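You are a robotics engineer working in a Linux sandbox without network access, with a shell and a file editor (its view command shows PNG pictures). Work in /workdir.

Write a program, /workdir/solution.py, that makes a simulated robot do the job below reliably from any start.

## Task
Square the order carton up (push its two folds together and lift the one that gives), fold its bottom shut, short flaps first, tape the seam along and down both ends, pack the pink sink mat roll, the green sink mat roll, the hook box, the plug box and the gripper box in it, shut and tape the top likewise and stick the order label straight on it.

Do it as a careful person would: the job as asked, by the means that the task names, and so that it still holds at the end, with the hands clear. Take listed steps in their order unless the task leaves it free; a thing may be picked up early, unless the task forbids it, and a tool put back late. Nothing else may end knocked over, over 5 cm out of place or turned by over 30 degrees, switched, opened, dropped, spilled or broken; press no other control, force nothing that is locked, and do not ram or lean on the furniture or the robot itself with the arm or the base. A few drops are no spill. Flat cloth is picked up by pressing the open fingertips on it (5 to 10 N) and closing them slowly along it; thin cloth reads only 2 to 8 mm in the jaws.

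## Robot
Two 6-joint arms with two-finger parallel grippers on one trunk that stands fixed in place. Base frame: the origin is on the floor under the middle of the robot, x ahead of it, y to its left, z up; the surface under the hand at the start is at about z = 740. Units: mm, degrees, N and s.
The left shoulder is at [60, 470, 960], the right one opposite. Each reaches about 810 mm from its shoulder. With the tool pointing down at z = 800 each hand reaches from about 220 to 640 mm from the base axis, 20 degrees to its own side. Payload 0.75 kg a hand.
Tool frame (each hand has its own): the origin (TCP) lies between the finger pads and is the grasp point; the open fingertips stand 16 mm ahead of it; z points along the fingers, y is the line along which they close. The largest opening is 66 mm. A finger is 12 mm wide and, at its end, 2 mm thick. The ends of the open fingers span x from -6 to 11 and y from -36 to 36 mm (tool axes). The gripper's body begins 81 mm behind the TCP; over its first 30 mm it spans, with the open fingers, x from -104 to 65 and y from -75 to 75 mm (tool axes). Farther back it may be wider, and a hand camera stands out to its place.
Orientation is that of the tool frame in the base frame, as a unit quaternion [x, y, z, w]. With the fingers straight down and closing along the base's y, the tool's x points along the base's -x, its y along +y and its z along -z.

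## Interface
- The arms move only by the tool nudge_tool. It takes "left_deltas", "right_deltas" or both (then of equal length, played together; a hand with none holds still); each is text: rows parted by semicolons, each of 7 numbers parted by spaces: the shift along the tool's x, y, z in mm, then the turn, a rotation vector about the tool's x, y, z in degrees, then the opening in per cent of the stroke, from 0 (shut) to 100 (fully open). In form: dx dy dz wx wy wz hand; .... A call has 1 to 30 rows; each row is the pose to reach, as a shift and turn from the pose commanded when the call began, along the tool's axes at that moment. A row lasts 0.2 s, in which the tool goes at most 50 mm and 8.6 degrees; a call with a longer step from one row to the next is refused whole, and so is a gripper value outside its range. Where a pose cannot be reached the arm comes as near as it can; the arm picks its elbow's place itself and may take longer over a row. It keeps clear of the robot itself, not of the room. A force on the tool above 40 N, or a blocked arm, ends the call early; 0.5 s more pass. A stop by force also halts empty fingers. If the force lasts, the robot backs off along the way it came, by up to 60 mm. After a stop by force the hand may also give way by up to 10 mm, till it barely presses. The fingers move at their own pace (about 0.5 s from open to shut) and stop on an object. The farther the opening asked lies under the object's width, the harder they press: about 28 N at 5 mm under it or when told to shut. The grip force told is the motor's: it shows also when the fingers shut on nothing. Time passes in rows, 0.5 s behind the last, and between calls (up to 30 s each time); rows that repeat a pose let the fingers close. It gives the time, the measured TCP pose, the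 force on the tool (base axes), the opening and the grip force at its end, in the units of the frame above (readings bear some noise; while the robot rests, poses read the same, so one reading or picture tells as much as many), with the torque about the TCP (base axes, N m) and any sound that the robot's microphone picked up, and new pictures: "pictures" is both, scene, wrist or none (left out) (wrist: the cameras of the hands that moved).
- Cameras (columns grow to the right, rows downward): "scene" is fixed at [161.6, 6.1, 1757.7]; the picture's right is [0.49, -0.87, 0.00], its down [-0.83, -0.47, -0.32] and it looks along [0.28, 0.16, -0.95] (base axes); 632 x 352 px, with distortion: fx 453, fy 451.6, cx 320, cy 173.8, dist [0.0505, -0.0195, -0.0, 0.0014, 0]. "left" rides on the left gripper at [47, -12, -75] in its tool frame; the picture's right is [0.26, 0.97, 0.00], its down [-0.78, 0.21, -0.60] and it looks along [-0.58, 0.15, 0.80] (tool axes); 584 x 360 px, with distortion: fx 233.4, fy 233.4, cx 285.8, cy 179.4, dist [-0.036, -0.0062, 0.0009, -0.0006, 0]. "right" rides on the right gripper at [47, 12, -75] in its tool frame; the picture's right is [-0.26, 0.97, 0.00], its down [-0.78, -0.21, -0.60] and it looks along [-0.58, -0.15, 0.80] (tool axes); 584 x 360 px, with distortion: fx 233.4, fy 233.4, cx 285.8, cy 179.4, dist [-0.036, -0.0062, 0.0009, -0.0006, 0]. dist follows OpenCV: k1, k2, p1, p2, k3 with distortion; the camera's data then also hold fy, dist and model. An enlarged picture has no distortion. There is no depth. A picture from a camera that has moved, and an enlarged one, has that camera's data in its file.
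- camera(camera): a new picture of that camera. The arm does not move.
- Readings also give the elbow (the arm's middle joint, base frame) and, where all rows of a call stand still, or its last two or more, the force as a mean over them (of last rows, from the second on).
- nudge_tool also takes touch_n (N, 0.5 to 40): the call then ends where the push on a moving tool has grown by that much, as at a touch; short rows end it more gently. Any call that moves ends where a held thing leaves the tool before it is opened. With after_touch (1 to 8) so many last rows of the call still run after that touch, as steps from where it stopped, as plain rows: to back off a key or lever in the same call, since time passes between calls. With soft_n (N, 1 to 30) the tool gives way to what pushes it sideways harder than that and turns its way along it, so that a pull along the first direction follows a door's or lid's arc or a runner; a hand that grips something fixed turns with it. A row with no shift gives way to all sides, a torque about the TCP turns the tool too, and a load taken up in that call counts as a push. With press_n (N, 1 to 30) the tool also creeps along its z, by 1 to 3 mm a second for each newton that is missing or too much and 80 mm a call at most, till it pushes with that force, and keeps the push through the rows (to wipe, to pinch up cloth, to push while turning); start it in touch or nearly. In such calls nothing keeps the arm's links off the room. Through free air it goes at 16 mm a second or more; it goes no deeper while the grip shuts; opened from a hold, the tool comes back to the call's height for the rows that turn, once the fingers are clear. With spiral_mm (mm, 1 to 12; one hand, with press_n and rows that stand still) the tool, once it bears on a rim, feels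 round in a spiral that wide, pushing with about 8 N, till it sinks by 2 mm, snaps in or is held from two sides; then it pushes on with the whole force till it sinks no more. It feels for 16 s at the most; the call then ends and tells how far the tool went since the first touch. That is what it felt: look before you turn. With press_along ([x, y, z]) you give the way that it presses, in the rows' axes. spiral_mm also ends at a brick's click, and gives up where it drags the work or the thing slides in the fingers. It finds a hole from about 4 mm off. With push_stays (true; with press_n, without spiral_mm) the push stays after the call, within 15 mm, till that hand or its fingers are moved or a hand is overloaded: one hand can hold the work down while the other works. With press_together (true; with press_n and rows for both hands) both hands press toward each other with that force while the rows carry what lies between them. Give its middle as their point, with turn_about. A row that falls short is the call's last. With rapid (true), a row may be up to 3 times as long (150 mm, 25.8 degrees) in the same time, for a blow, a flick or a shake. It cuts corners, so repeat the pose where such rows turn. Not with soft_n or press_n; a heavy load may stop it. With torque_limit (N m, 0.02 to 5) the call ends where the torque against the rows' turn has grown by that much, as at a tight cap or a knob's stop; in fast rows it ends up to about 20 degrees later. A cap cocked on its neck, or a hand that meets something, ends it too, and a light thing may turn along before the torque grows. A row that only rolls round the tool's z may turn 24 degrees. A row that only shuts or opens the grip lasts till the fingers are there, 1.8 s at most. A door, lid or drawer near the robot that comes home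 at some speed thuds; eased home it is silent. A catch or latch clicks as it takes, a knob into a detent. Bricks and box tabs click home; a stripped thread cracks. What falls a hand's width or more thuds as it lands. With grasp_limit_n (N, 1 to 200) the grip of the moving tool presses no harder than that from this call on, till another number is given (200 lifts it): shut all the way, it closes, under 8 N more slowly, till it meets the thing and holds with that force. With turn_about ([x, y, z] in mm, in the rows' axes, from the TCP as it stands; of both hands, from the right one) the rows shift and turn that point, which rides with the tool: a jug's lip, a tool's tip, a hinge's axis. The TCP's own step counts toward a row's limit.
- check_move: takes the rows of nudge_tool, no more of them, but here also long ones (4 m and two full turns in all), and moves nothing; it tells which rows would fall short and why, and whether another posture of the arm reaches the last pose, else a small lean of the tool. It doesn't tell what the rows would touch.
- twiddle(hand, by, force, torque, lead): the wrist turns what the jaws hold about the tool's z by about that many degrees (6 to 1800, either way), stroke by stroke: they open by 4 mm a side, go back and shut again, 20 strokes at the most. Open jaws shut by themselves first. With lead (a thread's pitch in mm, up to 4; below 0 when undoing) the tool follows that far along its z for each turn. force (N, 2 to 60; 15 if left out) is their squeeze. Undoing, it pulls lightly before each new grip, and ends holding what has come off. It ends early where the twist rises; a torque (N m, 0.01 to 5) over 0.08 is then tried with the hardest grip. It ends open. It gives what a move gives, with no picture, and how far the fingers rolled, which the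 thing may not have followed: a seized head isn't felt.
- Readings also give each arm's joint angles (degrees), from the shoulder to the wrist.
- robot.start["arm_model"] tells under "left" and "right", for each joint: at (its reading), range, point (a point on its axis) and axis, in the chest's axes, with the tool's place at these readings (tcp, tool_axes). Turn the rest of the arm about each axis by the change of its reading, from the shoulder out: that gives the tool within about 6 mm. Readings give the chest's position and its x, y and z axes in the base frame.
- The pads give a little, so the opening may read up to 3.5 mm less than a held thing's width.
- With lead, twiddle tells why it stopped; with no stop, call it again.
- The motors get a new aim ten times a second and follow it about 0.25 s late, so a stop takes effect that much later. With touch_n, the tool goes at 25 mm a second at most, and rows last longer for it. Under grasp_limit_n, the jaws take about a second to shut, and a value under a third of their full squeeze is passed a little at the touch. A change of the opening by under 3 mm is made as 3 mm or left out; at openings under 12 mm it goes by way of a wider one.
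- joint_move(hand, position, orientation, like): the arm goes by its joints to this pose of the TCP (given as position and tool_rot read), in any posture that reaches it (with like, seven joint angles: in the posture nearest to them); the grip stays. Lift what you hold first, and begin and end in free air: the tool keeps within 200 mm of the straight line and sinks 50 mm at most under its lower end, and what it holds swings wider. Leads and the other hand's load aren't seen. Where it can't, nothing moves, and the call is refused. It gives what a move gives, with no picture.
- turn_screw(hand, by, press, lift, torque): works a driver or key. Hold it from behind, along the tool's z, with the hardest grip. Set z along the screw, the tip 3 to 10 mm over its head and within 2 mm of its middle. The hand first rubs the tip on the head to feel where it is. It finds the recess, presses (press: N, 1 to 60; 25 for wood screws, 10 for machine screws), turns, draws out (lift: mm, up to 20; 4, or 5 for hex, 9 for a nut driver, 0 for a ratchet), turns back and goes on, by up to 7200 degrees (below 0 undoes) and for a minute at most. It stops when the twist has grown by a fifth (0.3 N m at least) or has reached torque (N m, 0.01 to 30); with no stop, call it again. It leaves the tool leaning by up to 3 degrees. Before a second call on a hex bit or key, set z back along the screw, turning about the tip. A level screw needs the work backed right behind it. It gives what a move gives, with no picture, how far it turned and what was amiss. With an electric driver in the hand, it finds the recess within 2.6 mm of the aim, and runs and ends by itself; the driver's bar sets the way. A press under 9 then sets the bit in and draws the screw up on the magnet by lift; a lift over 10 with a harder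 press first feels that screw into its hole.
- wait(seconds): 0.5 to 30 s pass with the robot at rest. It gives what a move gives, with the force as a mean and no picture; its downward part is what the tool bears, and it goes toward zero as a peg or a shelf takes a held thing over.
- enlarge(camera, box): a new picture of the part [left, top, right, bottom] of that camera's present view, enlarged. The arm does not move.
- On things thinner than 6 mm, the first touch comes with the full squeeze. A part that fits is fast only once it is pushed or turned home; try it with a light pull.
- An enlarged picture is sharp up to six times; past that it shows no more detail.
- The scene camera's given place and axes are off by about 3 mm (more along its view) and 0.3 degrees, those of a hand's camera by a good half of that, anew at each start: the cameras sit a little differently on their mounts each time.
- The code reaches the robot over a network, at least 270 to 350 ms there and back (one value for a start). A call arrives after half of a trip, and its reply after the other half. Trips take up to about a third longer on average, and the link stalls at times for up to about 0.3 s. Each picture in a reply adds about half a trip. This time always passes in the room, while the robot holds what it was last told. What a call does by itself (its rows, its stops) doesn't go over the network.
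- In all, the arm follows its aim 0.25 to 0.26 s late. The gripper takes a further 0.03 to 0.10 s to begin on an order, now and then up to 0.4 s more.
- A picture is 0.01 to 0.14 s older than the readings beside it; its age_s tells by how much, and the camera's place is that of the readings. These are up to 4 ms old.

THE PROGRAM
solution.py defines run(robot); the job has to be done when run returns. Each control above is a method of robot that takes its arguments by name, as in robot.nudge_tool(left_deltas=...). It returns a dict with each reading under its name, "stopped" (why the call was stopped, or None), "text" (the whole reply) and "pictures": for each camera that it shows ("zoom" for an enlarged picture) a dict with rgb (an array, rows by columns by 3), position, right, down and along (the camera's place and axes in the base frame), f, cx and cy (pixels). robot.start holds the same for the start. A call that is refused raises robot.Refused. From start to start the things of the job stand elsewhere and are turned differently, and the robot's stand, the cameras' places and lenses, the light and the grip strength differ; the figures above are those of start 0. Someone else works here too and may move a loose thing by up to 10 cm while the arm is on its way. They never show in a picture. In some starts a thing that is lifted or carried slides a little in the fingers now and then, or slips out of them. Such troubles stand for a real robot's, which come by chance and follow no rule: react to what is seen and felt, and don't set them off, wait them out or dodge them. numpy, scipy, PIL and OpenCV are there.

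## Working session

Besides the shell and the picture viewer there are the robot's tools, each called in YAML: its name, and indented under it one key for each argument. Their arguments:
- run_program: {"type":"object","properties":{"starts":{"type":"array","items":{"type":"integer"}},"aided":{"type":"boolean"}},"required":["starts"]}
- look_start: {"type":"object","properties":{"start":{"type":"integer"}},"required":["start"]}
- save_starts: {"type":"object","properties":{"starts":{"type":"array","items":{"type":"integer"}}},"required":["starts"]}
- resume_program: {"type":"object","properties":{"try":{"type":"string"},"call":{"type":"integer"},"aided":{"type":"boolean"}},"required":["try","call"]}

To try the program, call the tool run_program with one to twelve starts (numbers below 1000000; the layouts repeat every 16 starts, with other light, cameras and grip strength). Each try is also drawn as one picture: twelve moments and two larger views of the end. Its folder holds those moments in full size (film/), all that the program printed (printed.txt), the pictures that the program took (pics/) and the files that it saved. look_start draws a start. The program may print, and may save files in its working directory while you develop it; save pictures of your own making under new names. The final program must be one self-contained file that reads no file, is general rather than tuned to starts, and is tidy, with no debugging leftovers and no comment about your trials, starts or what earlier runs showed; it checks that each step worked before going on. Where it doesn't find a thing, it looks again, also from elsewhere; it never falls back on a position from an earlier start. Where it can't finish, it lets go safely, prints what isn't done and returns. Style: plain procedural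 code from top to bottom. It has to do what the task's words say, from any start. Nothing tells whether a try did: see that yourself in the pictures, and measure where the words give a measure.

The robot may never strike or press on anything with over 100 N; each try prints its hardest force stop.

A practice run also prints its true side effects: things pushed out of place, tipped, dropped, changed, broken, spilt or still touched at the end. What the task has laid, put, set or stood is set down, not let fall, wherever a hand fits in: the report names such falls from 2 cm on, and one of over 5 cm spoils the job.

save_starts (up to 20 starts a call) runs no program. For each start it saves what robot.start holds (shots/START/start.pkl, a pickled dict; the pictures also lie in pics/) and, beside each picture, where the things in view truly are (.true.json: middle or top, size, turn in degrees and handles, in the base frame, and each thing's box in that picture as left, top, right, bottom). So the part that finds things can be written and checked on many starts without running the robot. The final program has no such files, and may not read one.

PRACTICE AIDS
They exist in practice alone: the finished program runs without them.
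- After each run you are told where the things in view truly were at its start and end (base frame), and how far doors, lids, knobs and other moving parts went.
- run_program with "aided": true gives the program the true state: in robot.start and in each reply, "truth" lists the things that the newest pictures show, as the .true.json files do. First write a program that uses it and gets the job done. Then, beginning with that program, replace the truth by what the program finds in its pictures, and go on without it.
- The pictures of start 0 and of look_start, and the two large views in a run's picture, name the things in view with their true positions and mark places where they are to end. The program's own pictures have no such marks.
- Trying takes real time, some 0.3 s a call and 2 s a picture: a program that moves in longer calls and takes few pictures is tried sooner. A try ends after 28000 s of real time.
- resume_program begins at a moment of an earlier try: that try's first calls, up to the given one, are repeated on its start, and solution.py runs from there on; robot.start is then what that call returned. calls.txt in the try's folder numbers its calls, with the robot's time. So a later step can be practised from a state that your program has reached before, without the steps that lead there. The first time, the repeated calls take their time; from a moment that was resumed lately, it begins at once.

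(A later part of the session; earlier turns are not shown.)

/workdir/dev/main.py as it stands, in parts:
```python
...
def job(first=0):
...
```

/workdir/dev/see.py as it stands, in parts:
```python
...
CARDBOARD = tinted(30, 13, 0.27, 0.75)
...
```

run_program:
  starts: [16,17,18,19,20,22,23,24,25,26,27,29]
  aided: true

```text
start 16: the program ran to its end; ended at 313 s after 107 calls; force stops 0; side effects: none; picture: runs/087_start16/film.png
truly, at the start (base frame, mm): sink mat roll middle [434.0, 317.0, 760.0], turned -169.0 degrees; order carton inside top [395.0, 120.0, 828.0], turned -90.0 degrees; sink mat roll middle [459.0, 410.0, 760.0], turned 176.0 degrees; hook box middle [349.0, -274.0, 757.0], turned 10.0 degrees; plug box middle [463.0, -256.0, 757.0], turned -83.0 degrees; gripper box middle [543.0, -245.0, 755.0], turned 88.0 degrees; order label middle [657.0, 324.0, 815.0], turned -77.0 degrees; order carton back bottom flap middle [346.0, -50.0, 752.0], turned to 0.0 degrees (shut 90.0, open 0.0); order carton left bottom flap middle [350.0, 155.0, 749.0], turned to 0.0 degrees (shut 90.0, open 0.0); order carton right bottom flap middle [350.0, -85.0, 745.0], turned to -0.0 degrees (shut 90.0, open 0.0); order carton left wall middle [440.0, 155.0, 749.0], turned to 2.0 degrees (shut 90.0, open 0.0); order carton front bottom flap middle [346.0, 120.0, 742.0], turned to 0.0 degrees (shut 90.0, open 0.0); order carton back wall middle [440.0, -50.0, 752.0], turned to 178.0 degrees (shut 90.0, open 0.0); order carton right wall middle [440.0, -85.0, 745.0], turned to 2.0 degrees (shut 90.0, open 0.0); order carton left top flap middle [530.0, 155.0, 749.0], turned to 0.0 degrees (shut 90.0, open 0.0); order carton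 front top flap middle [534.0, 120.0, 742.0], turned to 0.0 degrees (shut 90.0, open 0.0)
truly, at the end (base frame, mm): order carton middle [440.0, 120.0, 742.0], turned -90.0 degrees; sink mat roll middle [434.0, 317.0, 760.0], turned -169.0 degrees; order carton inside top [395.0, 120.0, 828.0], turned -90.0 degrees; sink mat roll middle [459.0, 410.0, 760.0], turned 176.0 degrees; hook box middle [349.0, -274.0, 757.0], turned 10.0 degrees; plug box middle [463.0, -256.0, 757.0], turned -83.0 degrees; gripper box middle [543.0, -245.0, 755.0], turned 88.0 degrees; order label middle [657.0, 324.0, 815.0], turned -77.0 degrees; door lever middle [139.0, 672.0, 1021.0], turned to -0.0 degrees (shut 0.0, open 40.0); stock tape roll middle [430.0, 530.0, 764.0], turned -90.0 degrees; red tape gun middle [468.0, -403.0, 769.0], turned 3.0 degrees
truly, parts that move: order carton back bottom flap turns from 90 (shut) to 0 (open) degrees: 0 at the start, 0 to 0 on the way, 0 at the end; order carton left bottom flap turns from 90 (shut) to 0 (open) degrees: 0 at the start, 0 to 0 on the way, 0 at the end; order carton right bottom flap turns from 90 (shut) to 0 (open) degrees: -0 at the start, -0 to -0 on the way, -0 at the end; order carton left wall turns from 90 (shut) to 0 (open) degrees: 2 at the start, 2 to 2 on the way, 2 at the end; order carton front bottom flap turns from 90 (shut) to 0 (open) degrees: 0 at the start, 0 to 0 on the way, 0 at the end; order carton back wall turns from 90 (shut) to 0 (open) degrees: 178 at the start, 178 to 178 on the way, 178 at the end; order carton right wall turns from 90 (shut) to 0 (open) degrees: 2 at the start, 2 to 2 on the way, 2 at the end; order carton left top flap turns from 90 (shut) to 0 (open) degrees: 0 at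 the start, 0 to 0 on the way, 0 at the end

start 17: the program ran to its end; ended at 301 s after 107 calls; force stops 0; side effects: none; picture: runs/087_start17/film.png
truly, at the start (base frame, mm): order carton middle [396.0, 90.0, 742.0], turned -93.0 degrees; sink mat roll middle [464.0, 300.0, 760.0], turned -169.0 degrees; order carton inside top [351.0, 92.0, 828.0], turned -93.0 degrees; sink mat roll middle [427.0, 418.0, 760.0], turned 2.0 degrees; hook box middle [350.0, -241.0, 757.0], turned -23.0 degrees; plug box middle [447.0, -239.0, 757.0], turned -1.0 degrees; gripper box middle [533.0, -232.0, 755.0], turned 5.0 degrees; order label middle [646.0, 315.0, 815.0], turned -77.0 degrees; order carton back wall middle [388.0, -80.0, 752.0], turned to 178.0 degrees (shut 90.0, open 0.0); order carton back bottom flap middle [294.0, -76.0, 752.0], turned to 0.0 degrees (shut 90.0, open 0.0); order carton left wall middle [397.0, 125.0, 749.0], turned to 2.0 degrees (shut 90.0, open 0.0); order carton left top flap middle [487.0, 121.0, 749.0], turned to 0.0 degrees (shut 90.0, open 0.0); order carton back top flap middle [482.0, -84.0, 752.0], turned to 0.0 degrees (shut 90.0, open 0.0); order carton front bottom flap middle [302.0, 94.0, 742.0], turned to 0.0 degrees (shut 90.0, open 0.0); order carton left bottom flap middle [308.0, 129.0, 749.0], turned to 0.0 degrees (shut 90.0, open 0.0); order carton front top flap middle [490.0, 86.0, 742.0], turned to 0.0 degrees (shut 90.0, open 0.0)
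truly, at the end (base frame, mm): order carton middle [396.0, 90.0, 742.0], turned -93.0 degrees; sink mat roll middle [464.0, 300.0, 760.0], turned -169.0 degrees; order carton inside top [351.0, 92.0, 828.0], turned -93.0 degrees; sink mat roll middle [427.0, 418.0, 760.0], turned 2.0 degrees; hook box middle [350.0, -241.0, 757.0], turned -23.0 degrees; plug box middle [447.0, -239.0, 757.0], turned -1.0 degrees; gripper box middle [533.0, -232.0, 755.0], turned 5.0 degrees; order label middle [646.0, 315.0, 815.0], turned -77.0 degrees; door lever middle [139.0, 672.0, 1021.0], turned to -0.0 degrees (shut 0.0, open 40.0); stock tape roll middle [430.0, 530.0, 764.0], turned -90.0 degrees; red tape gun middle [454.0, -369.0, 769.0], turned -5.0 degrees
truly, parts that move: order carton back wall turns from 90 (shut) to 0 (open) degrees: 178 at the start, 178 to 178 on the way, 178 at the end; order carton back bottom flap turns from 90 (shut) to 0 (open) degrees: 0 at the start, 0 to 0 on the way, 0 at the end; order carton left wall turns from 90 (shut) to 0 (open) degrees: 2 at the start, 2 to 2 on the way, 2 at the end; order carton left top flap turns from 90 (shut) to 0 (open) degrees: 0 at the start, 0 to 0 on the way, 0 at the end; order carton back top flap turns from 90 (shut) to 0 (open) degrees: 0 at the start, 0 to 0 on the way, 0 at the end; order carton front bottom flap turns from 90 (shut) to 0 (open) degrees: 0 at the start, 0 to 0 on the way, 0 at the end; order carton left bottom flap turns from 90 (shut) to 0 (open) degrees: 0 at the start, 0 to 0 on the way, 0 at the end; order carton front top flap turns from 90 (shut) to 0 (open) degrees: 0 at the start, 0 to 0 on the way, 0 at the end

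start 18: the program ran to its end; ended at 1014 s after 578 calls; force stops 0; side effects: none; picture: runs/087_start18/film.png
truly, at the start (base frame, mm): sink mat roll middle [400.0, 328.0, 760.0], turned 179.0 degrees; order carton inside top [395.0, 120.0, 828.0], turned -90.0 degrees; sink mat roll middle [410.0, 385.0, 760.0], turned 0.0 degrees; hook box middle [345.0, -230.0, 757.0], turned 0.0 degrees; plug box middle [440.0, -230.0, 757.0], turned 0.0 degrees; gripper box middle [518.0, -221.0, 755.0], turned 173.0 degrees; order label middle [620.0, 330.0, 815.0], turned -90.0 degrees; order carton back bottom flap middle [346.0, -50.0, 752.0], turned to 0.0 degrees (shut 90.0, open 0.0); order carton back wall middle [440.0, -50.0, 752.0], turned to 178.0 degrees (shut 90.0, open 0.0); order carton left wall middle [440.0, 155.0, 749.0], turned to 2.0 degrees (shut 90.0, open 0.0); order carton left bottom flap middle [350.0, 155.0, 749.0], turned to 0.0 degrees (shut 90.0, open 0.0); order carton front bottom flap middle [346.0, 120.0, 742.0], turned to 0.0 degrees (shut 90.0, open 0.0); order carton back top flap middle [534.0, -50.0, 752.0], turned to 0.0 degrees (shut 90.0, open 0.0); order carton left top flap middle [530.0, 155.0, 749.0], turned to 0.0 degrees (shut 90.0, open 0.0); order carton front top flap middle [534.0, 120.0, 742.0], turned to 0.0 degrees (shut 90.0, open 0.0); label feeder middle [646.0, 330.0, 777.0], turned -90.0 degrees
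truly, at the end (base frame, mm): order carton middle [376.0, -95.0, 792.0], turned 180.0 degrees; sink mat roll middle [375.0, -66.0, 768.0], turned -178.0 degrees; order carton inside top [376.0, -8.0, 748.0], turned 180.0 degrees; sink mat roll middle [410.0, 385.0, 760.0], turned 0.0 degrees; hook box middle [345.0, -230.0, 757.0], turned 0.0 degrees; plug box middle [440.0, -230.0, 757.0], turned 0.0 degrees; gripper box middle [518.0, -221.0, 755.0], turned 173.0 degrees; order label middle [620.0, 330.0, 815.0], turned -90.0 degrees; door lever middle [139.0, 672.0, 1021.0], turned to -0.0 degrees (shut 0.0, open 40.0); stock tape roll middle [430.0, 530.0, 764.0], turned -90.0 degrees; red tape gun middle [453.0, -357.0, 769.0], turned 0.0 degrees; order carton back top flap middle [377.0, 91.0, 884.0], turned to -16.5 degrees (shut 90.0, open 0.0)
truly, parts that move: order carton back bottom flap turns from 90 (shut) to 0 (open) degrees: 0 at the start, -107.5 to 90.3 on the way, 90.1 at the end; order carton back wall turns from 90 (shut) to 0 (open) degrees: 178 at the start, 45 to 178 on the way, 90.1 at the end; order carton left wall turns from 90 (shut) to 0 (open) degrees: 2 at the start, 2 to 135 on the way, 89.9 at the end; order carton left bottom flap turns from 90 (shut) to 0 (open) degrees: 0 at the start, 0 to 127 on the way, 89.8 at the end; order carton front bottom flap turns from 90 (shut) to 0 (open) degrees: 0 at the start, -108.2 to 90.3 on the way, 90.1 at the end; order carton back top flap turns from 90 (shut) to 0 (open) degrees: 0 at the start, -18.7 to 1.4 on the way, -16.5 at the end; order carton left top flap turns from 90 (shut) to 0 (open) degrees: 0 at the start, 0 to 0.3 on the way, 0.3 at the end; order carton front top flap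 turns from 90 (shut) to 0 (open) degrees: 0 at the start, -21.9 to 2.7 on the way, -17.9 at the end

start 19: the program ran to its end; ended at 732 s after 391 calls; force stops 0; side effects: none; picture: runs/087_start19/film.png
truly, at the start (base frame, mm): sink mat roll middle [410.0, 310.0, 760.0], turned 0.0 degrees; order carton inside top [395.0, 120.0, 828.0], turned -90.0 degrees; sink mat roll middle [410.0, 385.0, 760.0], turned 0.0 degrees; hook box middle [295.0, -224.0, 757.0], turned 79.0 degrees; plug box middle [440.0, -230.0, 757.0], turned 0.0 degrees; gripper box middle [561.0, -235.0, 755.0], turned -12.0 degrees; order label middle [620.0, 330.0, 815.0], turned -90.0 degrees; order carton back bottom flap middle [346.0, -50.0, 752.0], turned to 0.0 degrees (shut 90.0, open 0.0); order carton back wall middle [440.0, -50.0, 752.0], turned to 178.0 degrees (shut 90.0, open 0.0); order carton left bottom flap middle [350.0, 155.0, 749.0], turned to 0.0 degrees (shut 90.0, open 0.0); order carton front bottom flap middle [346.0, 120.0, 742.0], turned to 0.0 degrees (shut 90.0, open 0.0); order carton left wall middle [440.0, 155.0, 749.0], turned to 2.0 degrees (shut 90.0, open 0.0); order carton back top flap middle [534.0, -50.0, 752.0], turned to 0.0 degrees (shut 90.0, open 0.0); order carton left top flap middle [530.0, 155.0, 749.0], turned to 0.0 degrees (shut 90.0, open 0.0); order carton front top flap middle [534.0, 120.0, 742.0], turned to 0.0 degrees (shut 90.0, open 0.0); stock tape roll middle [430.0, 530.0, 764.0], turned -90.0 degrees
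truly, at the end (base frame, mm): order carton middle [413.0, 72.0, 876.0], turned 172.0 degrees; sink mat roll middle [410.0, 310.0, 760.0], turned 0.0 degrees; order carton inside top [401.0, -14.0, 921.0], turned 172.0 degrees; sink mat roll middle [410.0, 385.0, 760.0], turned 0.0 degrees; hook box middle [295.0, -224.0, 757.0], turned 79.0 degrees; plug box middle [440.0, -230.0, 757.0], turned 0.0 degrees; gripper box middle [561.0, -235.0, 755.0], turned -12.0 degrees; order label middle [620.0, 330.0, 815.0], turned -90.0 degrees; door lever middle [139.0, 672.0, 1021.0], turned to -0.0 degrees (shut 0.0, open 40.0); stock tape roll middle [430.0, 530.0, 764.0], turned -90.0 degrees; red tape gun middle [463.0, -358.0, 769.0], turned 3.0 degrees
truly, parts that move: order carton back bottom flap turns from 90 (shut) to 0 (open) degrees: 0 at the start, -107.1 to 90.3 on the way, 90.3 at the end; order carton back wall turns from 90 (shut) to 0 (open) degrees: 178 at the start, 45 to 178 on the way, 90.9 at the end; order carton left bottom flap turns from 90 (shut) to 0 (open) degrees: 0 at the start, 0 to 123.2 on the way, 90 at the end; order carton front bottom flap turns from 90 (shut) to 0 (open) degrees: 0 at the start, -107.6 to 90.3 on the way, 90.3 at the end; order carton left wall turns from 90 (shut) to 0 (open) degrees: 2 at the start, 2 to 135 on the way, 89.1 at the end; order carton back top flap turns from 90 (shut) to 0 (open) degrees: 0 at the start, -0.3 to 1.1 on the way, 0.6 at the end; order carton left top flap turns from 90 (shut) to 0 (open) degrees: 0 at the start, 0 to 0 on the way, -0 at the end; order carton front top flap turns from 90 (shut) to 0 (open) degrees: 0 at the start, 0 to 4.9 on the way, 4.9 at the end

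start 20: the program ran to its end; ended at 1894 s after 1077 calls; force stops 0; side effects: none; picture: runs/087_start20/film.png
truly, at the start (base frame, mm): order carton middle [440.0, 120.0, 742.0], turned -90.0 degrees; sink mat roll middle [410.0, 310.0, 760.0], turned 0.0 degrees; order carton inside top [395.0, 120.0, 828.0], turned -90.0 degrees; sink mat roll middle [446.0, 405.0, 760.0], turned 162.0 degrees; hook box middle [345.0, -230.0, 757.0], turned 0.0 degrees; plug box middle [460.0, -238.0, 757.0], turned 88.0 degrees; gripper box middle [547.0, -227.0, 755.0], turned -174.0 degrees; order label middle [620.0, 330.0, 815.0], turned -90.0 degrees; order carton back bottom flap middle [346.0, -50.0, 752.0], turned to 0.0 degrees (shut 90.0, open 0.0); order carton back wall middle [440.0, -50.0, 752.0], turned to 178.0 degrees (shut 90.0, open 0.0); stock tape roll middle [430.0, 530.0, 764.0], turned -90.0 degrees; label feeder middle [646.0, 330.0, 777.0], turned -90.0 degrees; order carton front bottom flap middle [346.0, 120.0, 742.0], turned to 0.0 degrees (shut 90.0, open 0.0); order carton back top flap middle [534.0, -50.0, 752.0], turned to 0.0 degrees (shut 90.0, open 0.0); order carton left wall middle [440.0, 155.0, 749.0], turned to 2.0 degrees (shut 90.0, open 0.0); order carton left bottom flap middle [350.0, 155.0, 749.0], turned to 0.0 degrees (shut 90.0, open 0.0)
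truly, at the end (base frame, mm): order carton middle [409.0, 75.0, 792.0], turned -1.0 degrees; order label middle [410.0, 30.0, 845.0], turned -92.0 degrees; door lever middle [139.0, 672.0, 1021.0], turned to -0.0 degrees (shut 0.0, open 40.0); stock tape roll middle [430.0, 530.0, 764.0], turned -90.0 degrees; red tape gun middle [452.0, -363.0, 769.0], turned 3.0 degrees
truly, parts that move: order carton back bottom flap turns from 90 (shut) to 0 (open) degrees: 0 at the start, -109.3 to 90.3 on the way, 90 at the end; order carton back wall turns from 90 (shut) to 0 (open) degrees: 178 at the start, 45 to 178 on the way, 91 at the end; order carton front bottom flap turns from 90 (shut) to 0 (open) degrees: 0 at the start, -104.5 to 90.3 on the way, 90 at the end; order carton back top flap turns from 90 (shut) to 0 (open) degrees: 0 at the start, -106.4 to 90.3 on the way, 90.2 at the end; order carton left wall turns from 90 (shut) to 0 (open) degrees: 2 at the start, 2 to 135 on the way, 89 at the end; order carton left bottom flap turns from 90 (shut) to 0 (open) degrees: 0 at the start, 0 to 128.5 on the way, 89.7 at the end; door lever turns from 0 (shut) to 40 (open) degrees: -0 at the start, -0 to -0 on the way, -0 at the end; order carton left top flap turns from 90 (shut) to 0 (open) degrees: 0 at the start, 0 to 125.5 on the way, 90 at the end

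start 22: the program ran to its end; ended at 1100 s after 643 calls; force stops 0; side effects: none; picture: runs/087_start22/film.png
truly, at the start (base frame, mm): sink mat roll middle [372.0, 313.0, 760.0], turned -173.0 degrees; order carton inside top [395.0, 120.0, 828.0], turned -90.0 degrees; sink mat roll middle [410.0, 385.0, 760.0], turned 0.0 degrees; hook box middle [345.0, -230.0, 757.0], turned 0.0 degrees; plug box middle [440.0, -230.0, 757.0], turned 0.0 degrees; gripper box middle [530.0, -230.0, 755.0], turned 0.0 degrees; order label middle [620.0, 330.0, 815.0], turned -90.0 degrees; order carton back bottom flap middle [346.0, -50.0, 752.0], turned to 0.0 degrees (shut 90.0, open 0.0); order carton left bottom flap middle [350.0, 155.0, 749.0], turned to 0.0 degrees (shut 90.0, open 0.0); order carton left wall middle [440.0, 155.0, 749.0], turned to 2.0 degrees (shut 90.0, open 0.0); order carton back wall middle [440.0, -50.0, 752.0], turned to 178.0 degrees (shut 90.0, open 0.0); order carton front bottom flap middle [346.0, 120.0, 742.0], turned to 0.0 degrees (shut 90.0, open 0.0); order carton left top flap middle [530.0, 155.0, 749.0], turned to 0.0 degrees (shut 90.0, open 0.0); order carton back top flap middle [534.0, -50.0, 752.0], turned to 0.0 degrees (shut 90.0, open 0.0); order carton front top flap middle [534.0, 120.0, 742.0], turned to 0.0 degrees (shut 90.0, open 0.0); label feeder middle [646.0, 330.0, 777.0], turned -90.0 degrees
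truly, at the end (base frame, mm): order carton middle [381.0, -89.0, 792.0], turned -178.0 degrees; sink mat roll middle [380.0, -63.0, 767.0], turned -178.0 degrees; order carton inside top [378.0, -2.0, 748.0], turned -178.0 degrees; sink mat roll middle [378.0, 56.0, 767.0], turned 0.0 degrees; hook box middle [453.0, 1.0, 765.0], turned -177.0 degrees; plug box middle [440.0, -230.0, 757.0], turned 0.0 degrees; gripper box middle [530.0, -230.0, 755.0], turned 0.0 degrees; order label middle [620.0, 330.0, 815.0], turned -90.0 degrees; door lever middle [139.0, 672.0, 1021.0], turned to -0.0 degrees (shut 0.0, open 40.0); stock tape roll middle [430.0, 530.0, 764.0], turned -90.0 degrees; red tape gun middle [454.0, -365.0, 769.0], turned 3.0 degrees; order carton back top flap middle [374.0, 97.0, 884.0], turned to -17.4 degrees (shut 90.0, open 0.0)
truly, parts that move: order carton back bottom flap turns from 90 (shut) to 0 (open) degrees: 0 at the start, -106.1 to 90.3 on the way, 90.1 at the end; order carton left bottom flap turns from 90 (shut) to 0 (open) degrees: 0 at the start, 0 to 125.9 on the way, 89.8 at the end; order carton left wall turns from 90 (shut) to 0 (open) degrees: 2 at the start, 2 to 135 on the way, 89.5 at the end; order carton back wall turns from 90 (shut) to 0 (open) degrees: 178 at the start, 45 to 178 on the way, 90.5 at the end; order carton front bottom flap turns from 90 (shut) to 0 (open) degrees: 0 at the start, -102.7 to 90.3 on the way, 90.1 at the end; order carton left top flap turns from 90 (shut) to 0 (open) degrees: 0 at the start, 0 to 0.2 on the way, 0.2 at the end; order carton back top flap turns from 90 (shut) to 0 (open) degrees: 0 at the start, -20.3 to 1.4 on the way, -17.4 at the end; order carton front top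 flap turns from 90 (shut) to 0 (open) degrees: 0 at the start, -21.4 to 6 on the way, -17.6 at the end

start 23: the program ran to its end; ended at 1898 s after 1137 calls; force stops 0; side effects: none; picture: runs/087_start23/film.png
truly, at the start (base frame, mm): sink mat roll middle [410.0, 310.0, 760.0], turned 0.0 degrees; order carton inside top [395.0, 120.0, 828.0], turned -90.0 degrees; sink mat roll middle [363.0, 403.0, 760.0], turned -174.0 degrees; hook box middle [345.0, -230.0, 757.0], turned 0.0 degrees; plug box middle [440.0, -230.0, 757.0], turned 0.0 degrees; gripper box middle [530.0, -230.0, 755.0], turned 0.0 degrees; order label middle [620.0, 330.0, 815.0], turned -90.0 degrees; order carton left bottom flap middle [350.0, 155.0, 749.0], turned to 0.0 degrees (shut 90.0, open 0.0); order carton left wall middle [440.0, 155.0, 749.0], turned to 2.0 degrees (shut 90.0, open 0.0); order carton front bottom flap middle [346.0, 120.0, 742.0], turned to 0.0 degrees (shut 90.0, open 0.0); order carton back bottom flap middle [346.0, -50.0, 752.0], turned to 0.0 degrees (shut 90.0, open 0.0); order carton left top flap middle [530.0, 155.0, 749.0], turned to 0.0 degrees (shut 90.0, open 0.0); order carton front top flap middle [534.0, 120.0, 742.0], turned to 0.0 degrees (shut 90.0, open 0.0); order carton back wall middle [440.0, -50.0, 752.0], turned to 178.0 degrees (shut 90.0, open 0.0); label feeder middle [646.0, 330.0, 777.0], turned -90.0 degrees; stock tape roll middle [430.0, 530.0, 764.0], turned -90.0 degrees
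truly, at the end (base frame, mm): order carton middle [404.0, 76.0, 792.0], turned -1.0 degrees; order label middle [410.0, 32.0, 845.0], turned -91.0 degrees; door lever middle [139.0, 672.0, 1021.0], turned to -0.0 degrees (shut 0.0, open 40.0); stock tape roll middle [430.0, 530.0, 764.0], turned -90.0 degrees; red tape gun middle [463.0, -357.0, 769.0], turned 4.0 degrees
truly, parts that move: order carton left bottom flap turns from 90 (shut) to 0 (open) degrees: 0 at the start, 0 to 125.3 on the way, 89.7 at the end; order carton left wall turns from 90 (shut) to 0 (open) degrees: 2 at the start, 2 to 135 on the way, 89.4 at the end; order carton front bottom flap turns from 90 (shut) to 0 (open) degrees: 0 at the start, -106.5 to 90.3 on the way, 90 at the end; order carton back bottom flap turns from 90 (shut) to 0 (open) degrees: 0 at the start, -105.4 to 90.3 on the way, 90 at the end; order carton left top flap turns from 90 (shut) to 0 (open) degrees: 0 at the start, 0 to 126 on the way, 90 at the end; order carton front top flap turns from 90 (shut) to 0 (open) degrees: 0 at the start, -108.5 to 90.3 on the way, 90.3 at the end; order carton back wall turns from 90 (shut) to 0 (open) degrees: 178 at the start, 45 to 178 on the way, 90.6 at the end; door lever turns from 0 (shut) to 40 (open) degrees: -0 at the start, -0 to -0 on the way, -0 at the end

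start 24: the program ran to its end; ended at 792 s after 462 calls; force stops 0; side effects: none; picture: runs/087_start24/film.png
truly, at the start (base frame, mm): sink mat roll middle [447.0, 309.0, 760.0], turned 1.0 degrees; order carton inside top [395.0, 120.0, 828.0], turned -90.0 degrees; sink mat roll middle [457.0, 407.0, 760.0], turned 16.0 degrees; hook box middle [345.0, -230.0, 757.0], turned 0.0 degrees; plug box middle [440.0, -230.0, 757.0], turned 0.0 degrees; gripper box middle [530.0, -230.0, 755.0], turned 0.0 degrees; order label middle [620.0, 330.0, 815.0], turned -90.0 degrees; order carton back bottom flap middle [346.0, -50.0, 752.0], turned to 0.0 degrees (shut 90.0, open 0.0); order carton back wall middle [440.0, -50.0, 752.0], turned to 178.0 degrees (shut 90.0, open 0.0); order carton left bottom flap middle [350.0, 155.0, 749.0], turned to 0.0 degrees (shut 90.0, open 0.0); order carton back top flap middle [534.0, -50.0, 752.0], turned to 0.0 degrees (shut 90.0, open 0.0); order carton front bottom flap middle [346.0, 120.0, 742.0], turned to 0.0 degrees (shut 90.0, open 0.0); order carton left wall middle [440.0, 155.0, 749.0], turned to 2.0 degrees (shut 90.0, open 0.0); order carton left top flap middle [530.0, 155.0, 749.0], turned to 0.0 degrees (shut 90.0, open 0.0); order carton front top flap middle [534.0, 120.0, 742.0], turned to 0.0 degrees (shut 90.0, open 0.0); red tape gun middle [458.0, -358.0, 769.0], turned 5.0 degrees
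truly, at the end (base frame, mm): order carton middle [414.0, 83.0, 876.0], turned 172.0 degrees; sink mat roll middle [447.0, 309.0, 760.0], turned 1.0 degrees; order carton inside top [401.0, -3.0, 921.0], turned 172.0 degrees; sink mat roll middle [457.0, 407.0, 760.0], turned 16.0 degrees; hook box middle [345.0, -230.0, 757.0], turned 0.0 degrees; plug box middle [440.0, -230.0, 757.0], turned 0.0 degrees; gripper box middle [530.0, -230.0, 755.0], turned 0.0 degrees; order label middle [620.0, 330.0, 815.0], turned -90.0 degrees; door lever middle [139.0, 672.0, 1021.0], turned to -0.0 degrees (shut 0.0, open 40.0); stock tape roll middle [430.0, 530.0, 764.0], turned -90.0 degrees; red tape gun middle [456.0, -359.0, 769.0], turned 4.0 degrees
truly, parts that move: order carton back bottom flap turns from 90 (shut) to 0 (open) degrees: 0 at the start, -106.8 to 90.3 on the way, 90.2 at the end; order carton back wall turns from 90 (shut) to 0 (open) degrees: 178 at the start, 45 to 178 on the way, 90.9 at the end; order carton left bottom flap turns from 90 (shut) to 0 (open) degrees: 0 at the start, 0 to 120.8 on the way, 90 at the end; order carton back top flap turns from 90 (shut) to 0 (open) degrees: 0 at the start, -1.5 to 1.3 on the way, -0.1 at the end; order carton front bottom flap turns from 90 (shut) to 0 (open) degrees: 0 at the start, -106 to 90.3 on the way, 90.2 at the end; order carton left wall turns from 90 (shut) to 0 (open) degrees: 2 at the start, 2 to 135 on the way, 89.1 at the end; order carton left top flap turns from 90 (shut) to 0 (open) degrees: 0 at the start, 0 to 0 on the way, -0 at the end; order carton front top flap turns from 90 (shut) to 0 (open) degrees: 0 at the start, -0.5 to 3.4 on the way, 2.1 at the end

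start 25: the program ran to its end; ended at 1005 s after 580 calls; force stops 0; side effects: none; picture: runs/087_start25/film.png
truly, at the start (base frame, mm): order carton middle [440.0, 120.0, 742.0], turned -90.0 degrees; sink mat roll middle [410.0, 310.0, 760.0], turned 0.0 degrees; order carton inside top [395.0, 120.0, 828.0], turned -90.0 degrees; sink mat roll middle [410.0, 385.0, 760.0], turned 0.0 degrees; hook box middle [323.0, -220.0, 757.0], turned -175.0 degrees; plug box middle [440.0, -230.0, 757.0], turned 0.0 degrees; gripper box middle [530.0, -230.0, 755.0], turned 0.0 degrees; order label middle [620.0, 330.0, 815.0], turned -90.0 degrees; order carton back bottom flap middle [346.0, -50.0, 752.0], turned to 0.0 degrees (shut 90.0, open 0.0); order carton back wall middle [440.0, -50.0, 752.0], turned to 178.0 degrees (shut 90.0, open 0.0); order carton front bottom flap middle [346.0, 120.0, 742.0], turned to 0.0 degrees (shut 90.0, open 0.0); order carton back top flap middle [534.0, -50.0, 752.0], turned to 0.0 degrees (shut 90.0, open 0.0); order carton left bottom flap middle [350.0, 155.0, 749.0], turned to 0.0 degrees (shut 90.0, open 0.0); stock tape roll middle [430.0, 530.0, 764.0], turned -90.0 degrees; order carton left wall middle [440.0, 155.0, 749.0], turned to 2.0 degrees (shut 90.0, open 0.0); label feeder middle [646.0, 330.0, 777.0], turned -90.0 degrees
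truly, at the end (base frame, mm): order carton middle [385.0, -98.0, 792.0], turned -180.0 degrees; sink mat roll middle [385.0, -60.0, 768.0], turned 3.0 degrees; order carton inside top [385.0, -11.0, 748.0], turned -180.0 degrees; sink mat roll middle [410.0, 385.0, 760.0], turned 0.0 degrees; hook box middle [323.0, -220.0, 757.0], turned -175.0 degrees; plug box middle [440.0, -230.0, 757.0], turned 0.0 degrees; gripper box middle [530.0, -230.0, 755.0], turned 0.0 degrees; order label middle [620.0, 330.0, 815.0], turned -90.0 degrees; door lever middle [139.0, 672.0, 1021.0], turned to -0.0 degrees (shut 0.0, open 40.0); stock tape roll middle [430.0, 530.0, 764.0], turned -90.0 degrees; red tape gun middle [449.0, -362.0, 769.0], turned 3.0 degrees; order carton back top flap middle [383.0, 89.0, 884.0], turned to -17.1 degrees (shut 90.0, open 0.0)
truly, parts that move: order carton back bottom flap turns from 90 (shut) to 0 (open) degrees: 0 at the start, -108.6 to 90.3 on the way, 90.1 at the end; order carton back wall turns from 90 (shut) to 0 (open) degrees: 178 at the start, 45 to 178 on the way, 90.2 at the end; order carton front bottom flap turns from 90 (shut) to 0 (open) degrees: 0 at the start, -104.8 to 90.3 on the way, 90.1 at the end; order carton back top flap turns from 90 (shut) to 0 (open) degrees: 0 at the start, -22.2 to 1.4 on the way, -17.1 at the end; order carton left bottom flap turns from 90 (shut) to 0 (open) degrees: 0 at the start, 0 to 125.6 on the way, 89.8 at the end; order carton left wall turns from 90 (shut) to 0 (open) degrees: 2 at the start, 2 to 135 on the way, 89.8 at the end; door lever turns from 0 (shut) to 40 (open) degrees: -0 at the start, -0 to -0 on the way, -0 at the end; order carton left top flap turns from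 90 (shut) to 0 (open) degrees: 0 at the start, 0 to 0.2 on the way, 0.2 at the end

start 26: the program ran to its end; ended at 665 s after 354 calls; force stops 0; side effects: none; picture: runs/087_start26/film.png
truly, at the start (base frame, mm): order carton middle [437.0, 93.0, 742.0], turned -95.0 degrees; sink mat roll middle [448.0, 290.0, 760.0], turned -10.0 degrees; order carton inside top [393.0, 97.0, 828.0], turned -95.0 degrees; sink mat roll middle [461.0, 385.0, 760.0], turned 14.0 degrees; hook box middle [349.0, -243.0, 757.0], turned -4.0 degrees; plug box middle [450.0, -241.0, 757.0], turned -7.0 degrees; gripper box middle [528.0, -228.0, 755.0], turned 0.0 degrees; order label middle [642.0, 360.0, 815.0], turned -96.0 degrees; order carton left wall middle [440.0, 128.0, 749.0], turned to 2.0 degrees (shut 90.0, open 0.0); order carton left bottom flap middle [350.0, 135.0, 749.0], turned to 0.0 degrees (shut 90.0, open 0.0); order carton back bottom flap middle [330.0, -69.0, 752.0], turned to 0.0 degrees (shut 90.0, open 0.0); order carton left top flap middle [530.0, 121.0, 749.0], turned to 0.0 degrees (shut 90.0, open 0.0); order carton front bottom flap middle [344.0, 100.0, 742.0], turned to 0.0 degrees (shut 90.0, open 0.0); stock tape roll middle [430.0, 530.0, 764.0], turned -90.0 degrees; order carton back wall middle [424.0, -76.0, 752.0], turned to 178.0 degrees (shut 90.0, open 0.0); label feeder middle [667.0, 357.0, 777.0], turned -96.0 degrees
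truly, at the end (base frame, mm): order carton middle [385.0, -92.0, 876.0], turned -14.0 degrees; sink mat roll middle [448.0, 290.0, 760.0], turned -10.0 degrees; order carton inside top [406.0, -8.0, 921.0], turned -14.0 degrees; sink mat roll middle [461.0, 385.0, 760.0], turned 14.0 degrees; hook box middle [349.0, -243.0, 757.0], turned -4.0 degrees; plug box middle [449.0, -249.0, 757.0], turned -15.0 degrees; gripper box middle [531.0, -227.0, 755.0], turned 0.0 degrees; order label middle [642.0, 360.0, 815.0], turned -96.0 degrees; order carton back bottom flap middle [418.0, 34.0, 927.0], turned to 90.3 degrees (shut 90.0, open 0.0); order carton front bottom flap middle [395.0, -51.0, 927.0], turned to 90.3 degrees (shut 90.0, open 0.0); order carton right bottom flap middle [483.0, -27.0, 923.0], turned to 90.0 degrees (shut 90.0, open 0.0); order carton left bottom flap middle [330.0, 11.0, 923.0], turned to 90.0 degrees (shut 90.0, open 0.0); order carton left wall middle [288.0, 21.0, 876.0], turned to 89.5 degrees (shut 90.0, open 0.0); order carton left top flap middle [288.0, 22.0, 787.0], turned to 0.0 degrees (shut 90.0, open 0.0); red tape gun middle [596.0, -9.0, 786.0], turned -94.0 degrees; leaflet middle [734.0, -10.0, 873.0], turned -87.0 degrees
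truly, parts that move: order carton left wall turns from 90 (shut) to 0 (open) degrees: 2 at the start, 2 to 135 on the way, 89.5 at the end; order carton left bottom flap turns from 90 (shut) to 0 (open) degrees: 0 at the start, 0 to 124.3 on the way, 90 at the end; order carton back bottom flap turns from 90 (shut) to 0 (open) degrees: 0 at the start, -107.8 to 90.3 on the way, 90.3 at the end; order carton left top flap turns from 90 (shut) to 0 (open) degrees: 0 at the start, 0 to 0 on the way, 0 at the end; order carton front bottom flap turns from 90 (shut) to 0 (open) degrees: 0 at the start, -107 to 90.3 on the way, 90.3 at the end; order carton back wall turns from 90 (shut) to 0 (open) degrees: 178 at the start, 45 to 178 on the way, 90.5 at the end; door lever turns from 0 (shut) to 40 (open) degrees: -0 at the start, -0 to -0 on the way, -0 at the end; order carton front top flap turns from 90 (shut) to 0 (open) degrees: 0 at the start, 0 to 1.9 on the way, 0.4 at the end

start 27: the program ran to its end; ended at 514 s after 300 calls; force stops 0; side effects: none; picture: runs/087_start27/film.png
truly, at the start (base frame, mm): order carton middle [456.0, 121.0, 742.0], turned -99.0 degrees; sink mat roll middle [519.0, 307.0, 760.0], turned -176.0 degrees; order carton inside top [412.0, 128.0, 828.0], turned -99.0 degrees; sink mat roll middle [452.0, 393.0, 760.0], turned -2.0 degrees; hook box middle [375.0, -235.0, 757.0], turned -18.0 degrees; plug box middle [500.0, -243.0, 757.0], turned 11.0 degrees; gripper box middle [581.0, -220.0, 755.0], turned -1.0 degrees; order label middle [717.0, 344.0, 815.0], turned -72.0 degrees; order carton left wall middle [462.0, 155.0, 749.0], turned to 2.0 degrees (shut 90.0, open 0.0); order carton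 left bottom flap middle [373.0, 169.0, 749.0], turned to 0.0 degrees (shut 90.0, open 0.0); order carton back bottom flap middle [337.0, -33.0, 752.0], turned to 0.0 degrees (shut 90.0, open 0.0); order carton back wall middle [430.0, -47.0, 752.0], turned to 178.0 degrees (shut 90.0, open 0.0); order carton left top flap middle [550.0, 141.0, 749.0], turned to 0.0 degrees (shut 90.0, open 0.0); order carton front bottom flap middle [363.0, 135.0, 742.0], turned to 0.0 degrees (shut 90.0, open 0.0); order carton front top flap middle [549.0, 106.0, 742.0], turned to 0.0 degrees (shut 90.0, open 0.0); order carton back top flap middle [522.0, -62.0, 752.0], turned to 0.0 degrees (shut 90.0, open 0.0)
truly, at the end (base frame, mm): order carton middle [400.0, 66.0, 876.0], turned 175.0 degrees; sink mat roll middle [519.0, 307.0, 760.0], turned -176.0 degrees; order carton inside top [392.0, -20.0, 921.0], turned 175.0 degrees; sink mat roll middle [452.0, 393.0, 760.0], turned -2.0 degrees; hook box middle [375.0, -235.0, 757.0], turned -18.0 degrees; plug box middle [500.0, -243.0, 757.0], turned 11.0 degrees; gripper box middle [581.0, -220.0, 755.0], turned -1.0 degrees; order label middle [717.0, 344.0, 815.0], turned -72.0 degrees; door lever middle [189.0, 672.0, 1021.0], turned to -0.0 degrees (shut 0.0, open 40.0); door middle [-100.0, 672.0, 999.0], turned to 0.0 degrees (shut 0.0, open 100.0); stock tape roll middle [480.0, 530.0, 764.0], turned -90.0 degrees
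truly, parts that move: order carton left wall turns from 90 (shut) to 0 (open) degrees: 2 at the start, 2 to 135 on the way, 89.8 at the end; order carton left bottom flap turns from 90 (shut) to 0 (open) degrees: 0 at the start, 0 to 126.3 on the way, 90 at the end; order carton back bottom flap turns from 90 (shut) to 0 (open) degrees: 0 at the start, -107.7 to 90.3 on the way, 90.3 at the end; order carton back wall turns from 90 (shut) to 0 (open) degrees: 178 at the start, 45 to 178 on the way, 90.2 at the end; order carton left top flap turns from 90 (shut) to 0 (open) degrees: 0 at the start, 0 to 0 on the way, 0 at the end; order carton front bottom flap turns from 90 (shut) to 0 (open) degrees: 0 at the start, -106.1 to 90.3 on the way, 90.3 at the end; order carton front top flap turns from 90 (shut) to 0 (open) degrees: 0 at the start, -1.1 to 4.8 on the way, 4.8 at the end; order carton back top flap turns from 90 (shut) to 0 (open) degrees: 0 at the start, -2.7 to 1.5 on the way, -0.6 at the end

start 29: the program ran to its end; ended at 1853 s after 1058 calls; force stops 0; side effects: none; picture: runs/087_start29/film.png
truly, at the start (base frame, mm): sink mat roll middle [410.0, 310.0, 760.0], turned 0.0 degrees; order carton inside top [395.0, 120.0, 828.0], turned -90.0 degrees; sink mat roll middle [410.0, 385.0, 760.0], turned 0.0 degrees; hook box middle [345.0, -230.0, 757.0], turned 0.0 degrees; plug box middle [440.0, -230.0, 757.0], turned 0.0 degrees; gripper box middle [530.0, -230.0, 755.0], turned 0.0 degrees; order label middle [620.0, 330.0, 815.0], turned -90.0 degrees; order carton back bottom flap middle [346.0, -50.0, 752.0], turned to 0.0 degrees (shut 90.0, open 0.0); order carton left bottom flap middle [350.0, 155.0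, 749.0], turned to 0.0 degrees (shut 90.0, open 0.0); order carton left wall middle [440.0, 155.0, 749.0], turned to 2.0 degrees (shut 90.0, open 0.0); order carton back wall middle [440.0, -50.0, 752.0], turned to 178.0 degrees (shut 90.0, open 0.0); order carton front bottom flap middle [346.0, 120.0, 742.0], turned to 0.0 degrees (shut 90.0, open 0.0); order carton left top flap middle [530.0, 155.0, 749.0], turned to 0.0 degrees (shut 90.0, open 0.0); order carton back top flap middle [534.0, -50.0, 752.0], turned to 0.0 degrees (shut 90.0, open 0.0); order carton front top flap middle [534.0, 120.0, 742.0], turned to 0.0 degrees (shut 90.0, open 0.0); label feeder middle [646.0, 330.0, 777.0], turned -90.0 degrees
truly, at the end (base frame, mm): order carton middle [404.0, 78.0, 792.0], turned 0.0 degrees; order label middle [407.0, 33.0, 845.0], turned -90.0 degrees; door lever middle [139.0, 672.0, 1021.0], turned to -0.0 degrees (shut 0.0, open 40.0); stock tape roll middle [430.0, 530.0, 764.0], turned -90.0 degrees; red tape gun middle [453.0, -363.0, 769.0], turned 3.0 degrees
truly, parts that move: order carton back bottom flap turns from 90 (shut) to 0 (open) degrees: 0 at the start, -108.2 to 90.3 on the way, 90 at the end; order carton left bottom flap turns from 90 (shut) to 0 (open) degrees: 0 at the start, 0 to 124.2 on the way, 89.7 at the end; order carton left wall turns from 90 (shut) to 0 (open) degrees: 2 at the start, 2 to 135 on the way, 89.3 at the end; order carton back wall turns from 90 (shut) to 0 (open) degrees: 178 at the start, 45 to 178 on the way, 90.7 at the end; order carton front bottom flap turns from 90 (shut) to 0 (open) degrees: 0 at the start, -106.3 to 90.3 on the way, 90 at the end; order carton left top flap turns from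 90 (shut) to 0 (open) degrees: 0 at the start, 0 to 125.1 on the way, 90 at the end; order carton back top flap turns from 90 (shut) to 0 (open) degrees: 0 at the start, -105.8 to 90.3 on the way, 90.2 at the end; order carton front top flap turns from 90 (shut) to 0 (open) degrees: 0 at the start, -110 to 90.3 on the way, 90.2 at the end
```

```bash
cd /workdir; for D in runs/087*; do echo "== $D stops $(grep -c STOP $D/log.txt) $(grep -E 'Stopped|ALL DONE|note stuck|Trace' $D/log.txt | cut -c1-90 | tr '\n' ' ')"; done
```

```text
== runs/087_start16 stops 0 Stopped,as the flat carton was not found. Not done: calibrate; square the carton up; stand 
== runs/087_start17 stops 0 Stopped,as the flat carton was not found. Not done: calibrate; square the carton up; stand 
== runs/087_start18 stops 0 Stopped,as the green sink mat roll could not be made out from close by. Not done: pack the 
== runs/087_start19 stops 0 Stopped,as the carton does not turn. Not done: shut and tape the bottom; turn it over; pac 
== runs/087_start20 stops 1 note stuck [1.1,0.0,-0.6] 112.0 112.0 [([410,30,845],-2.0,0,[844,845])] ALL DONE 
== runs/087_start22 stops 0 Stopped,as the plug box could not be made out from close by. Not done: pack the goods; shu 
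== runs/087_start23 stops 0 note stuck [5.5,-0.5,0.2] 100.0 100.0 [([410,32,845],-1.0,0,[844,845])] ALL DONE 
== runs/087_start24 stops 0 Stopped,as the carton does not turn. Not done: shut and tape the bottom; turn it over; pac 
== runs/087_start25 stops 0 Stopped,as the green sink mat roll could not be made out from close by. Not done: pack the 
== runs/087_start26 stops 1 Stopped,as the tape gun slipped from the fingers. Not done: shut and tape the bottom; turn 
== runs/087_start27 stops 0 Stopped,as the carton is not as expected. Not done: shut and tape the bottom; turn it over 
== runs/087_start29 stops 0 note stuck [2.8,-0.6,0.4] 100.0 100.0 [([407,33,845],0.0,0,[844,845])] ALL DONE 
```

```bash
cd /workdir
for s in 16 17 18 20; do grep calib runs/087_start$s/log.txt | grep -v Stopped | sed 's/calib \(\[[^,]*,[^,]*,[^,]*\).*\] /\1] /' | tr '\n' ' '; echo; done; for s in 19 24 27; do echo == $s; grep 'look\|Stopped\|caged\|spun' runs/087_start$s/log.txt | tail -9 | sed 's/||.*in/|| in/' | cut -c1-150; done
```

```text
[528.4,233.8,-6.7] [0,27,9,0,7,13,27,55,0,10,0,0,0,0] [529.7,234.9,-2.8] [0,25,0,0,9,14,34,24,0,14,16,2,0,0] [519.2,240.0,-3.9] [0,48,0,0,7,5,33,29,0,8,20,7,39,0] 
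[339.0,85.4,55.2] [4,16,3,7,6,5,13,12,9,5,3,2,15,4] [335.5,79.6,53.1] [4,24,2,8,8,11,19,9,9,6,4,4,15,4] [341.4,81.8,53.8] [5,22,5,7,10,7,16,10,8,4,3,4,14,4] 
[442.4,37.8,0.2] [100,97,100,91,98,99,95,90,100,100,100,100,93,100] 
[436.5,37.9,0.3] [100,91,100,88,99,100,91,90,92,93,100,100,93,100] 
== 19
spun t=675 |l p[307,93,915] m[0,0,1] u[0,0,0] F[-2,5,0] w66 |r p[491,-114,916] m[0,0,3] u[0,0,0] F[-6,-4,0] w66 || in[401,-14,921],172
  look standing [404,-10,-15,89,90,90,90,90] -> [398.9,-14.0,-7.9,89.3] [90,90,90,90] [[99,123]] || in[401,-14,921],172
caged t=695 |l p[298,77,917] m[-1,-1,3] u[0,0,0] F[-3,3,-1] w66 |r p[508,-107,912] m[0,-1,-2] u[0,0,0] F[7,5,-1] w66 || in[401,-14,921],172
spun t=698 |l p[307,92,917] m[0,-1,3] u[0,0,0] F[-2,4,0] w66 |r p[491,-113,916] m[0,1,3] u[0,0,0] F[-5,-4,0] w66 || in[401,-14,921],172
  look standing [404,-10,-15,89,90,90,90,90] -> [398.7,-14.1,-8.0,89.3] [90,90,90,90] [[100,123]] || in[401,-14,921],172
caged t=718 |l p[298,77,917] m[0,0,3] u[0,0,0] F[-2,4,0] w66 |r p[508,-106,912] m[0,-1,-2] u[0,0,0] F[7,4,-1] w66 || in[401,-14,921],172
spun t=721 |l p[309,94,917] m[2,0,4] u[0,0,0] F[-2,3,0] w66 |r p[491,-113,917] m[0,1,3] u[0,0,0] F[-4,-3,-1] w66 || in[401,-14,921],172
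  look standing [404,-10,-15,89,90,90,90,90] -> [398.7,-14.1,-8.0,89.3] [90,90,90,90] [[100,123]] || in[401,-14,921],172
Stopped,as the carton does not turn. Not done: shut and tape the bottom; turn it over; pack the goods; shut and tape the top; stick the label on.
== 24
spun t=737 |l p[309,95,915] m[2,1,2] u[0,0,0] F[0,0,0] w66 |r p[488,-111,917] m[-2,3,3] u[0,0,0] F[-6,-2,-1] w66 || in[403,-4,921],172
  look standing [404,-10,-15,90,90,90,90,90] -> [398.3,-5.9,-8.8,89.6] [90,90,90,90] [[103,120]] || in[403,-4,921],172
caged t=757 |l p[301,91,913] m[2,4,-1] u[0,0,0] F[-3,4,0] w66 |r p[508,-99,911] m[2,0,-2] u[0,0,0] F[5,3,-1] w66 || in[402,-2,921],172
spun t=760 |l p[308,97,912] m[2,4,-2] u[0,0,0] F[2,-2,0] w66 |r p[494,-111,916] m[3,2,2] u[0,0,0] F[-4,-3,0] w66 || in[402,-2,921],172
  look standing [404,-10,-15,90,90,90,90,90] -> [398.2,-3.8,-8.5,89.6] [90,90,90,90] [[104,120]] || in[402,-2,921],172
caged t=779 |l p[299,90,915] m[0,1,1] u[0,0,0] F[-3,4,0] w66 |r p[505,-98,908] m[-1,-1,-5] u[0,0,0] F[3,1,0] w66 || in[402,-2,921],172
spun t=782 |l p[306,93,915] m[1,-1,1] u[0,0,0] F[1,0,1] w66 |r p[491,-115,912] m[0,-2,-2] u[0,0,0] F[-4,-4,0] w66 || in[401,-3,921],172
  look standing [404,-10,-15,90,90,90,90,90] -> [397.0,-4.6,-9.0,89.6] [90,90,90,90] [[104,120]] || in[401,-3,921],172
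Stopped,as the carton does not turn. Not done: shut and tape the bottom; turn it over; pack the goods; shut and tape the top; stick the label on.
== 27
  look standing [398,-10,0,90,0,0,-50,-50] -> [396.8,-7.4,0.8,88.0] [-1,0,-52,-55] [[181,262]] || in[399,-9,921],-179
  look standing [397,-7,1,88,66,66,-50,-50] -> [402.8,-16.2,1.0,87.7] [64,65,-52,-53] [[83,123]] || in[405,-17,921],-179
  look standing [403,-16,1,88,100,100,-50,-50] -> [400.0,-18.1,-1.1,89.3] [93,102,-50,-57] [[72,157]] || in[400,-21,921],179
  look standing [403,-16,1,88,100,100,-50,-50] -> [399.9,-17.9,-0.6,88.6] [92,101,-49,-57] [[68,156],[0,25],[11,19]] || in[400,-21,921],179
  look standing [400,-18,-1,89,90,90,90,90] -> [393.1,-16.3,-4.7,89.1] [90,90,90,90] [[31,64]] || in[393,-16,921],175
  look standing [400,-18,-1,89,90,90,90,90] -> [393.2,-17.8,-4.9,89.5] [90,90,84,83] [[30,65],[7,20],[6,18]] || in[393,-16,921],175
  look standing [393,-18,-5,90,90,90,90,90] -> [392.3,-19.3,-5.4,89.6] [90,90,90,90] [[55,145]] || in[392,-20,921],175
  look standing [393,-18,-5,90,90,90,90,90] -> [392.3,-19.7,-5.3,89.5] [90,90,90,90] [[55,146],[0,19],[1,3]] || in[392,-20,921],175
Stopped,as the carton is not as expected. Not done: shut and tape the bottom; turn it over; pack the goods; shut and tape the top; stick the label on.
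```

```bash
cd /workdir; cat dev/off.py; python3 - <<'P'
import glob,cv2,numpy as np
exec(open('dev/core.py').read()); exec(open('dev/see.py').read())
rows=[]
for s in (16,17,27):
    f=sorted(glob.glob(f'runs/087_start{s}/pics/*zoom*.png'))
    im=cv2.imread(f[0] if s!=27 else f[-2])
    m=CARDBOARD(im[...,::-1]); o=im.copy(); o[m]=(0,255,0)
    rows.append(np.hstack([cv2.resize(x,(470,262)) for x in (im,o)]))
cv2.imwrite('/tmp/a.png',np.vstack(rows))
P
```

```text
import pickle,sys,os,glob,json,time
os.chdir('/tmp')
for f in ('core','see','carton'): exec(compile(open(f'/workdir/dev/{f}.py').read(),f,'exec'))
np.set_printoptions(precision=2,suppress=True,linewidth=200)
S['shoulder']={h:A(60,470*SIDE[h],960) for h in HANDS}
S['errors']={'scene':np.zeros(6),'left':np.zeros(12),'right':np.zeros(12)}
def fake(**p):
    r=S.setdefault('reply',{})
    for h,v in p.items(): r.update({h+'_position':v[0],h+'_tool_rot':Rotation.from_matrix(v[1]).as_quat(),h+'_gripper_width':66})
def draw(cam,solids,sc=1,col=(0,255,0),im=None):
    if im is None: im=cv2.resize(cam['rgb'],None,fx=sc,fy=sc,interpolation=cv2.INTER_CUBIC)
    for u in outline(cam,solids,edge_points(solids,8))[1]: cv2.circle(im,tuple(int(v) for v in ((u+.5)*sc-.5)*16),12,col,-1,cv2.LINE_AA,4)
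    return im
def show(ims,cols=3,name='m'):
    H=max(i.shape[0] for i in ims); W=max(i.shape[1] for i in ims); out=np.zeros((H*-(-len(ims)//cols),W*cols,3),np.uint8)
    for k,i in enumerate(ims): out[k//cols*H:k//cols*H+i.shape[0],k%cols*W:k%cols*W+i.shape[1]]=i
    cv2.imwrite(f'/workdir/pics/{name}.png',out[...,::-1])
for f in ('calib','things','open_up','close','tape','pack','label'): exec(compile(open(f'/workdir/dev/{f}.py').read(),f,'exec'))
def T(*a,**k): pass
def state(run,ck='1'):
    S.update(pickle.load(open(f'/workdir/runs/{run}/ck_{ck}.pkl','rb')))
def load(run,file,width=66):
    j=json.load(open(f'/workdir/runs/{run}/pics/{file}.json')); name=file.split('_')[1].replace('zoom','scene')
    cam={**j,'name':name,'rgb':cv2.imread(f'/workdir/runs/{run}/pics/{file}.png')[...,::-1],**{k:A(j[k]) for k in ('position','right','down','along')}}
    fake(**{h:PARK[h] for h in HANDS})
    if name in HANDS:
        s=SIDE[name]; M=A([unit([0.26*s,0.97,0]),unit([-.78,.21*s,-.6]),unit([-.58,.15*s,.8])])
        R=Rotation.from_matrix(A([cam['right'],cam['down'],cam['along']]).T@M).as_matrix(); p=cam['position']-R@A(47,-12*s,-75)
        fake(**{name:(p,R)}); S['reply'][name+'_gripper_width']=width; cam.update(tool=(p,R),sway=sway(name,p,R))
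    cam['hiding']=robot_solids(); cam=righted(cam,S['errors'])
    return {**cam,'rgb':(cam['rgb']*S['gains'][name]).astype(np.float32)}
def u8(cam): return {**cam,'rgb':np.clip(cam['rgb'],0,255).astype(np.uint8)}
```

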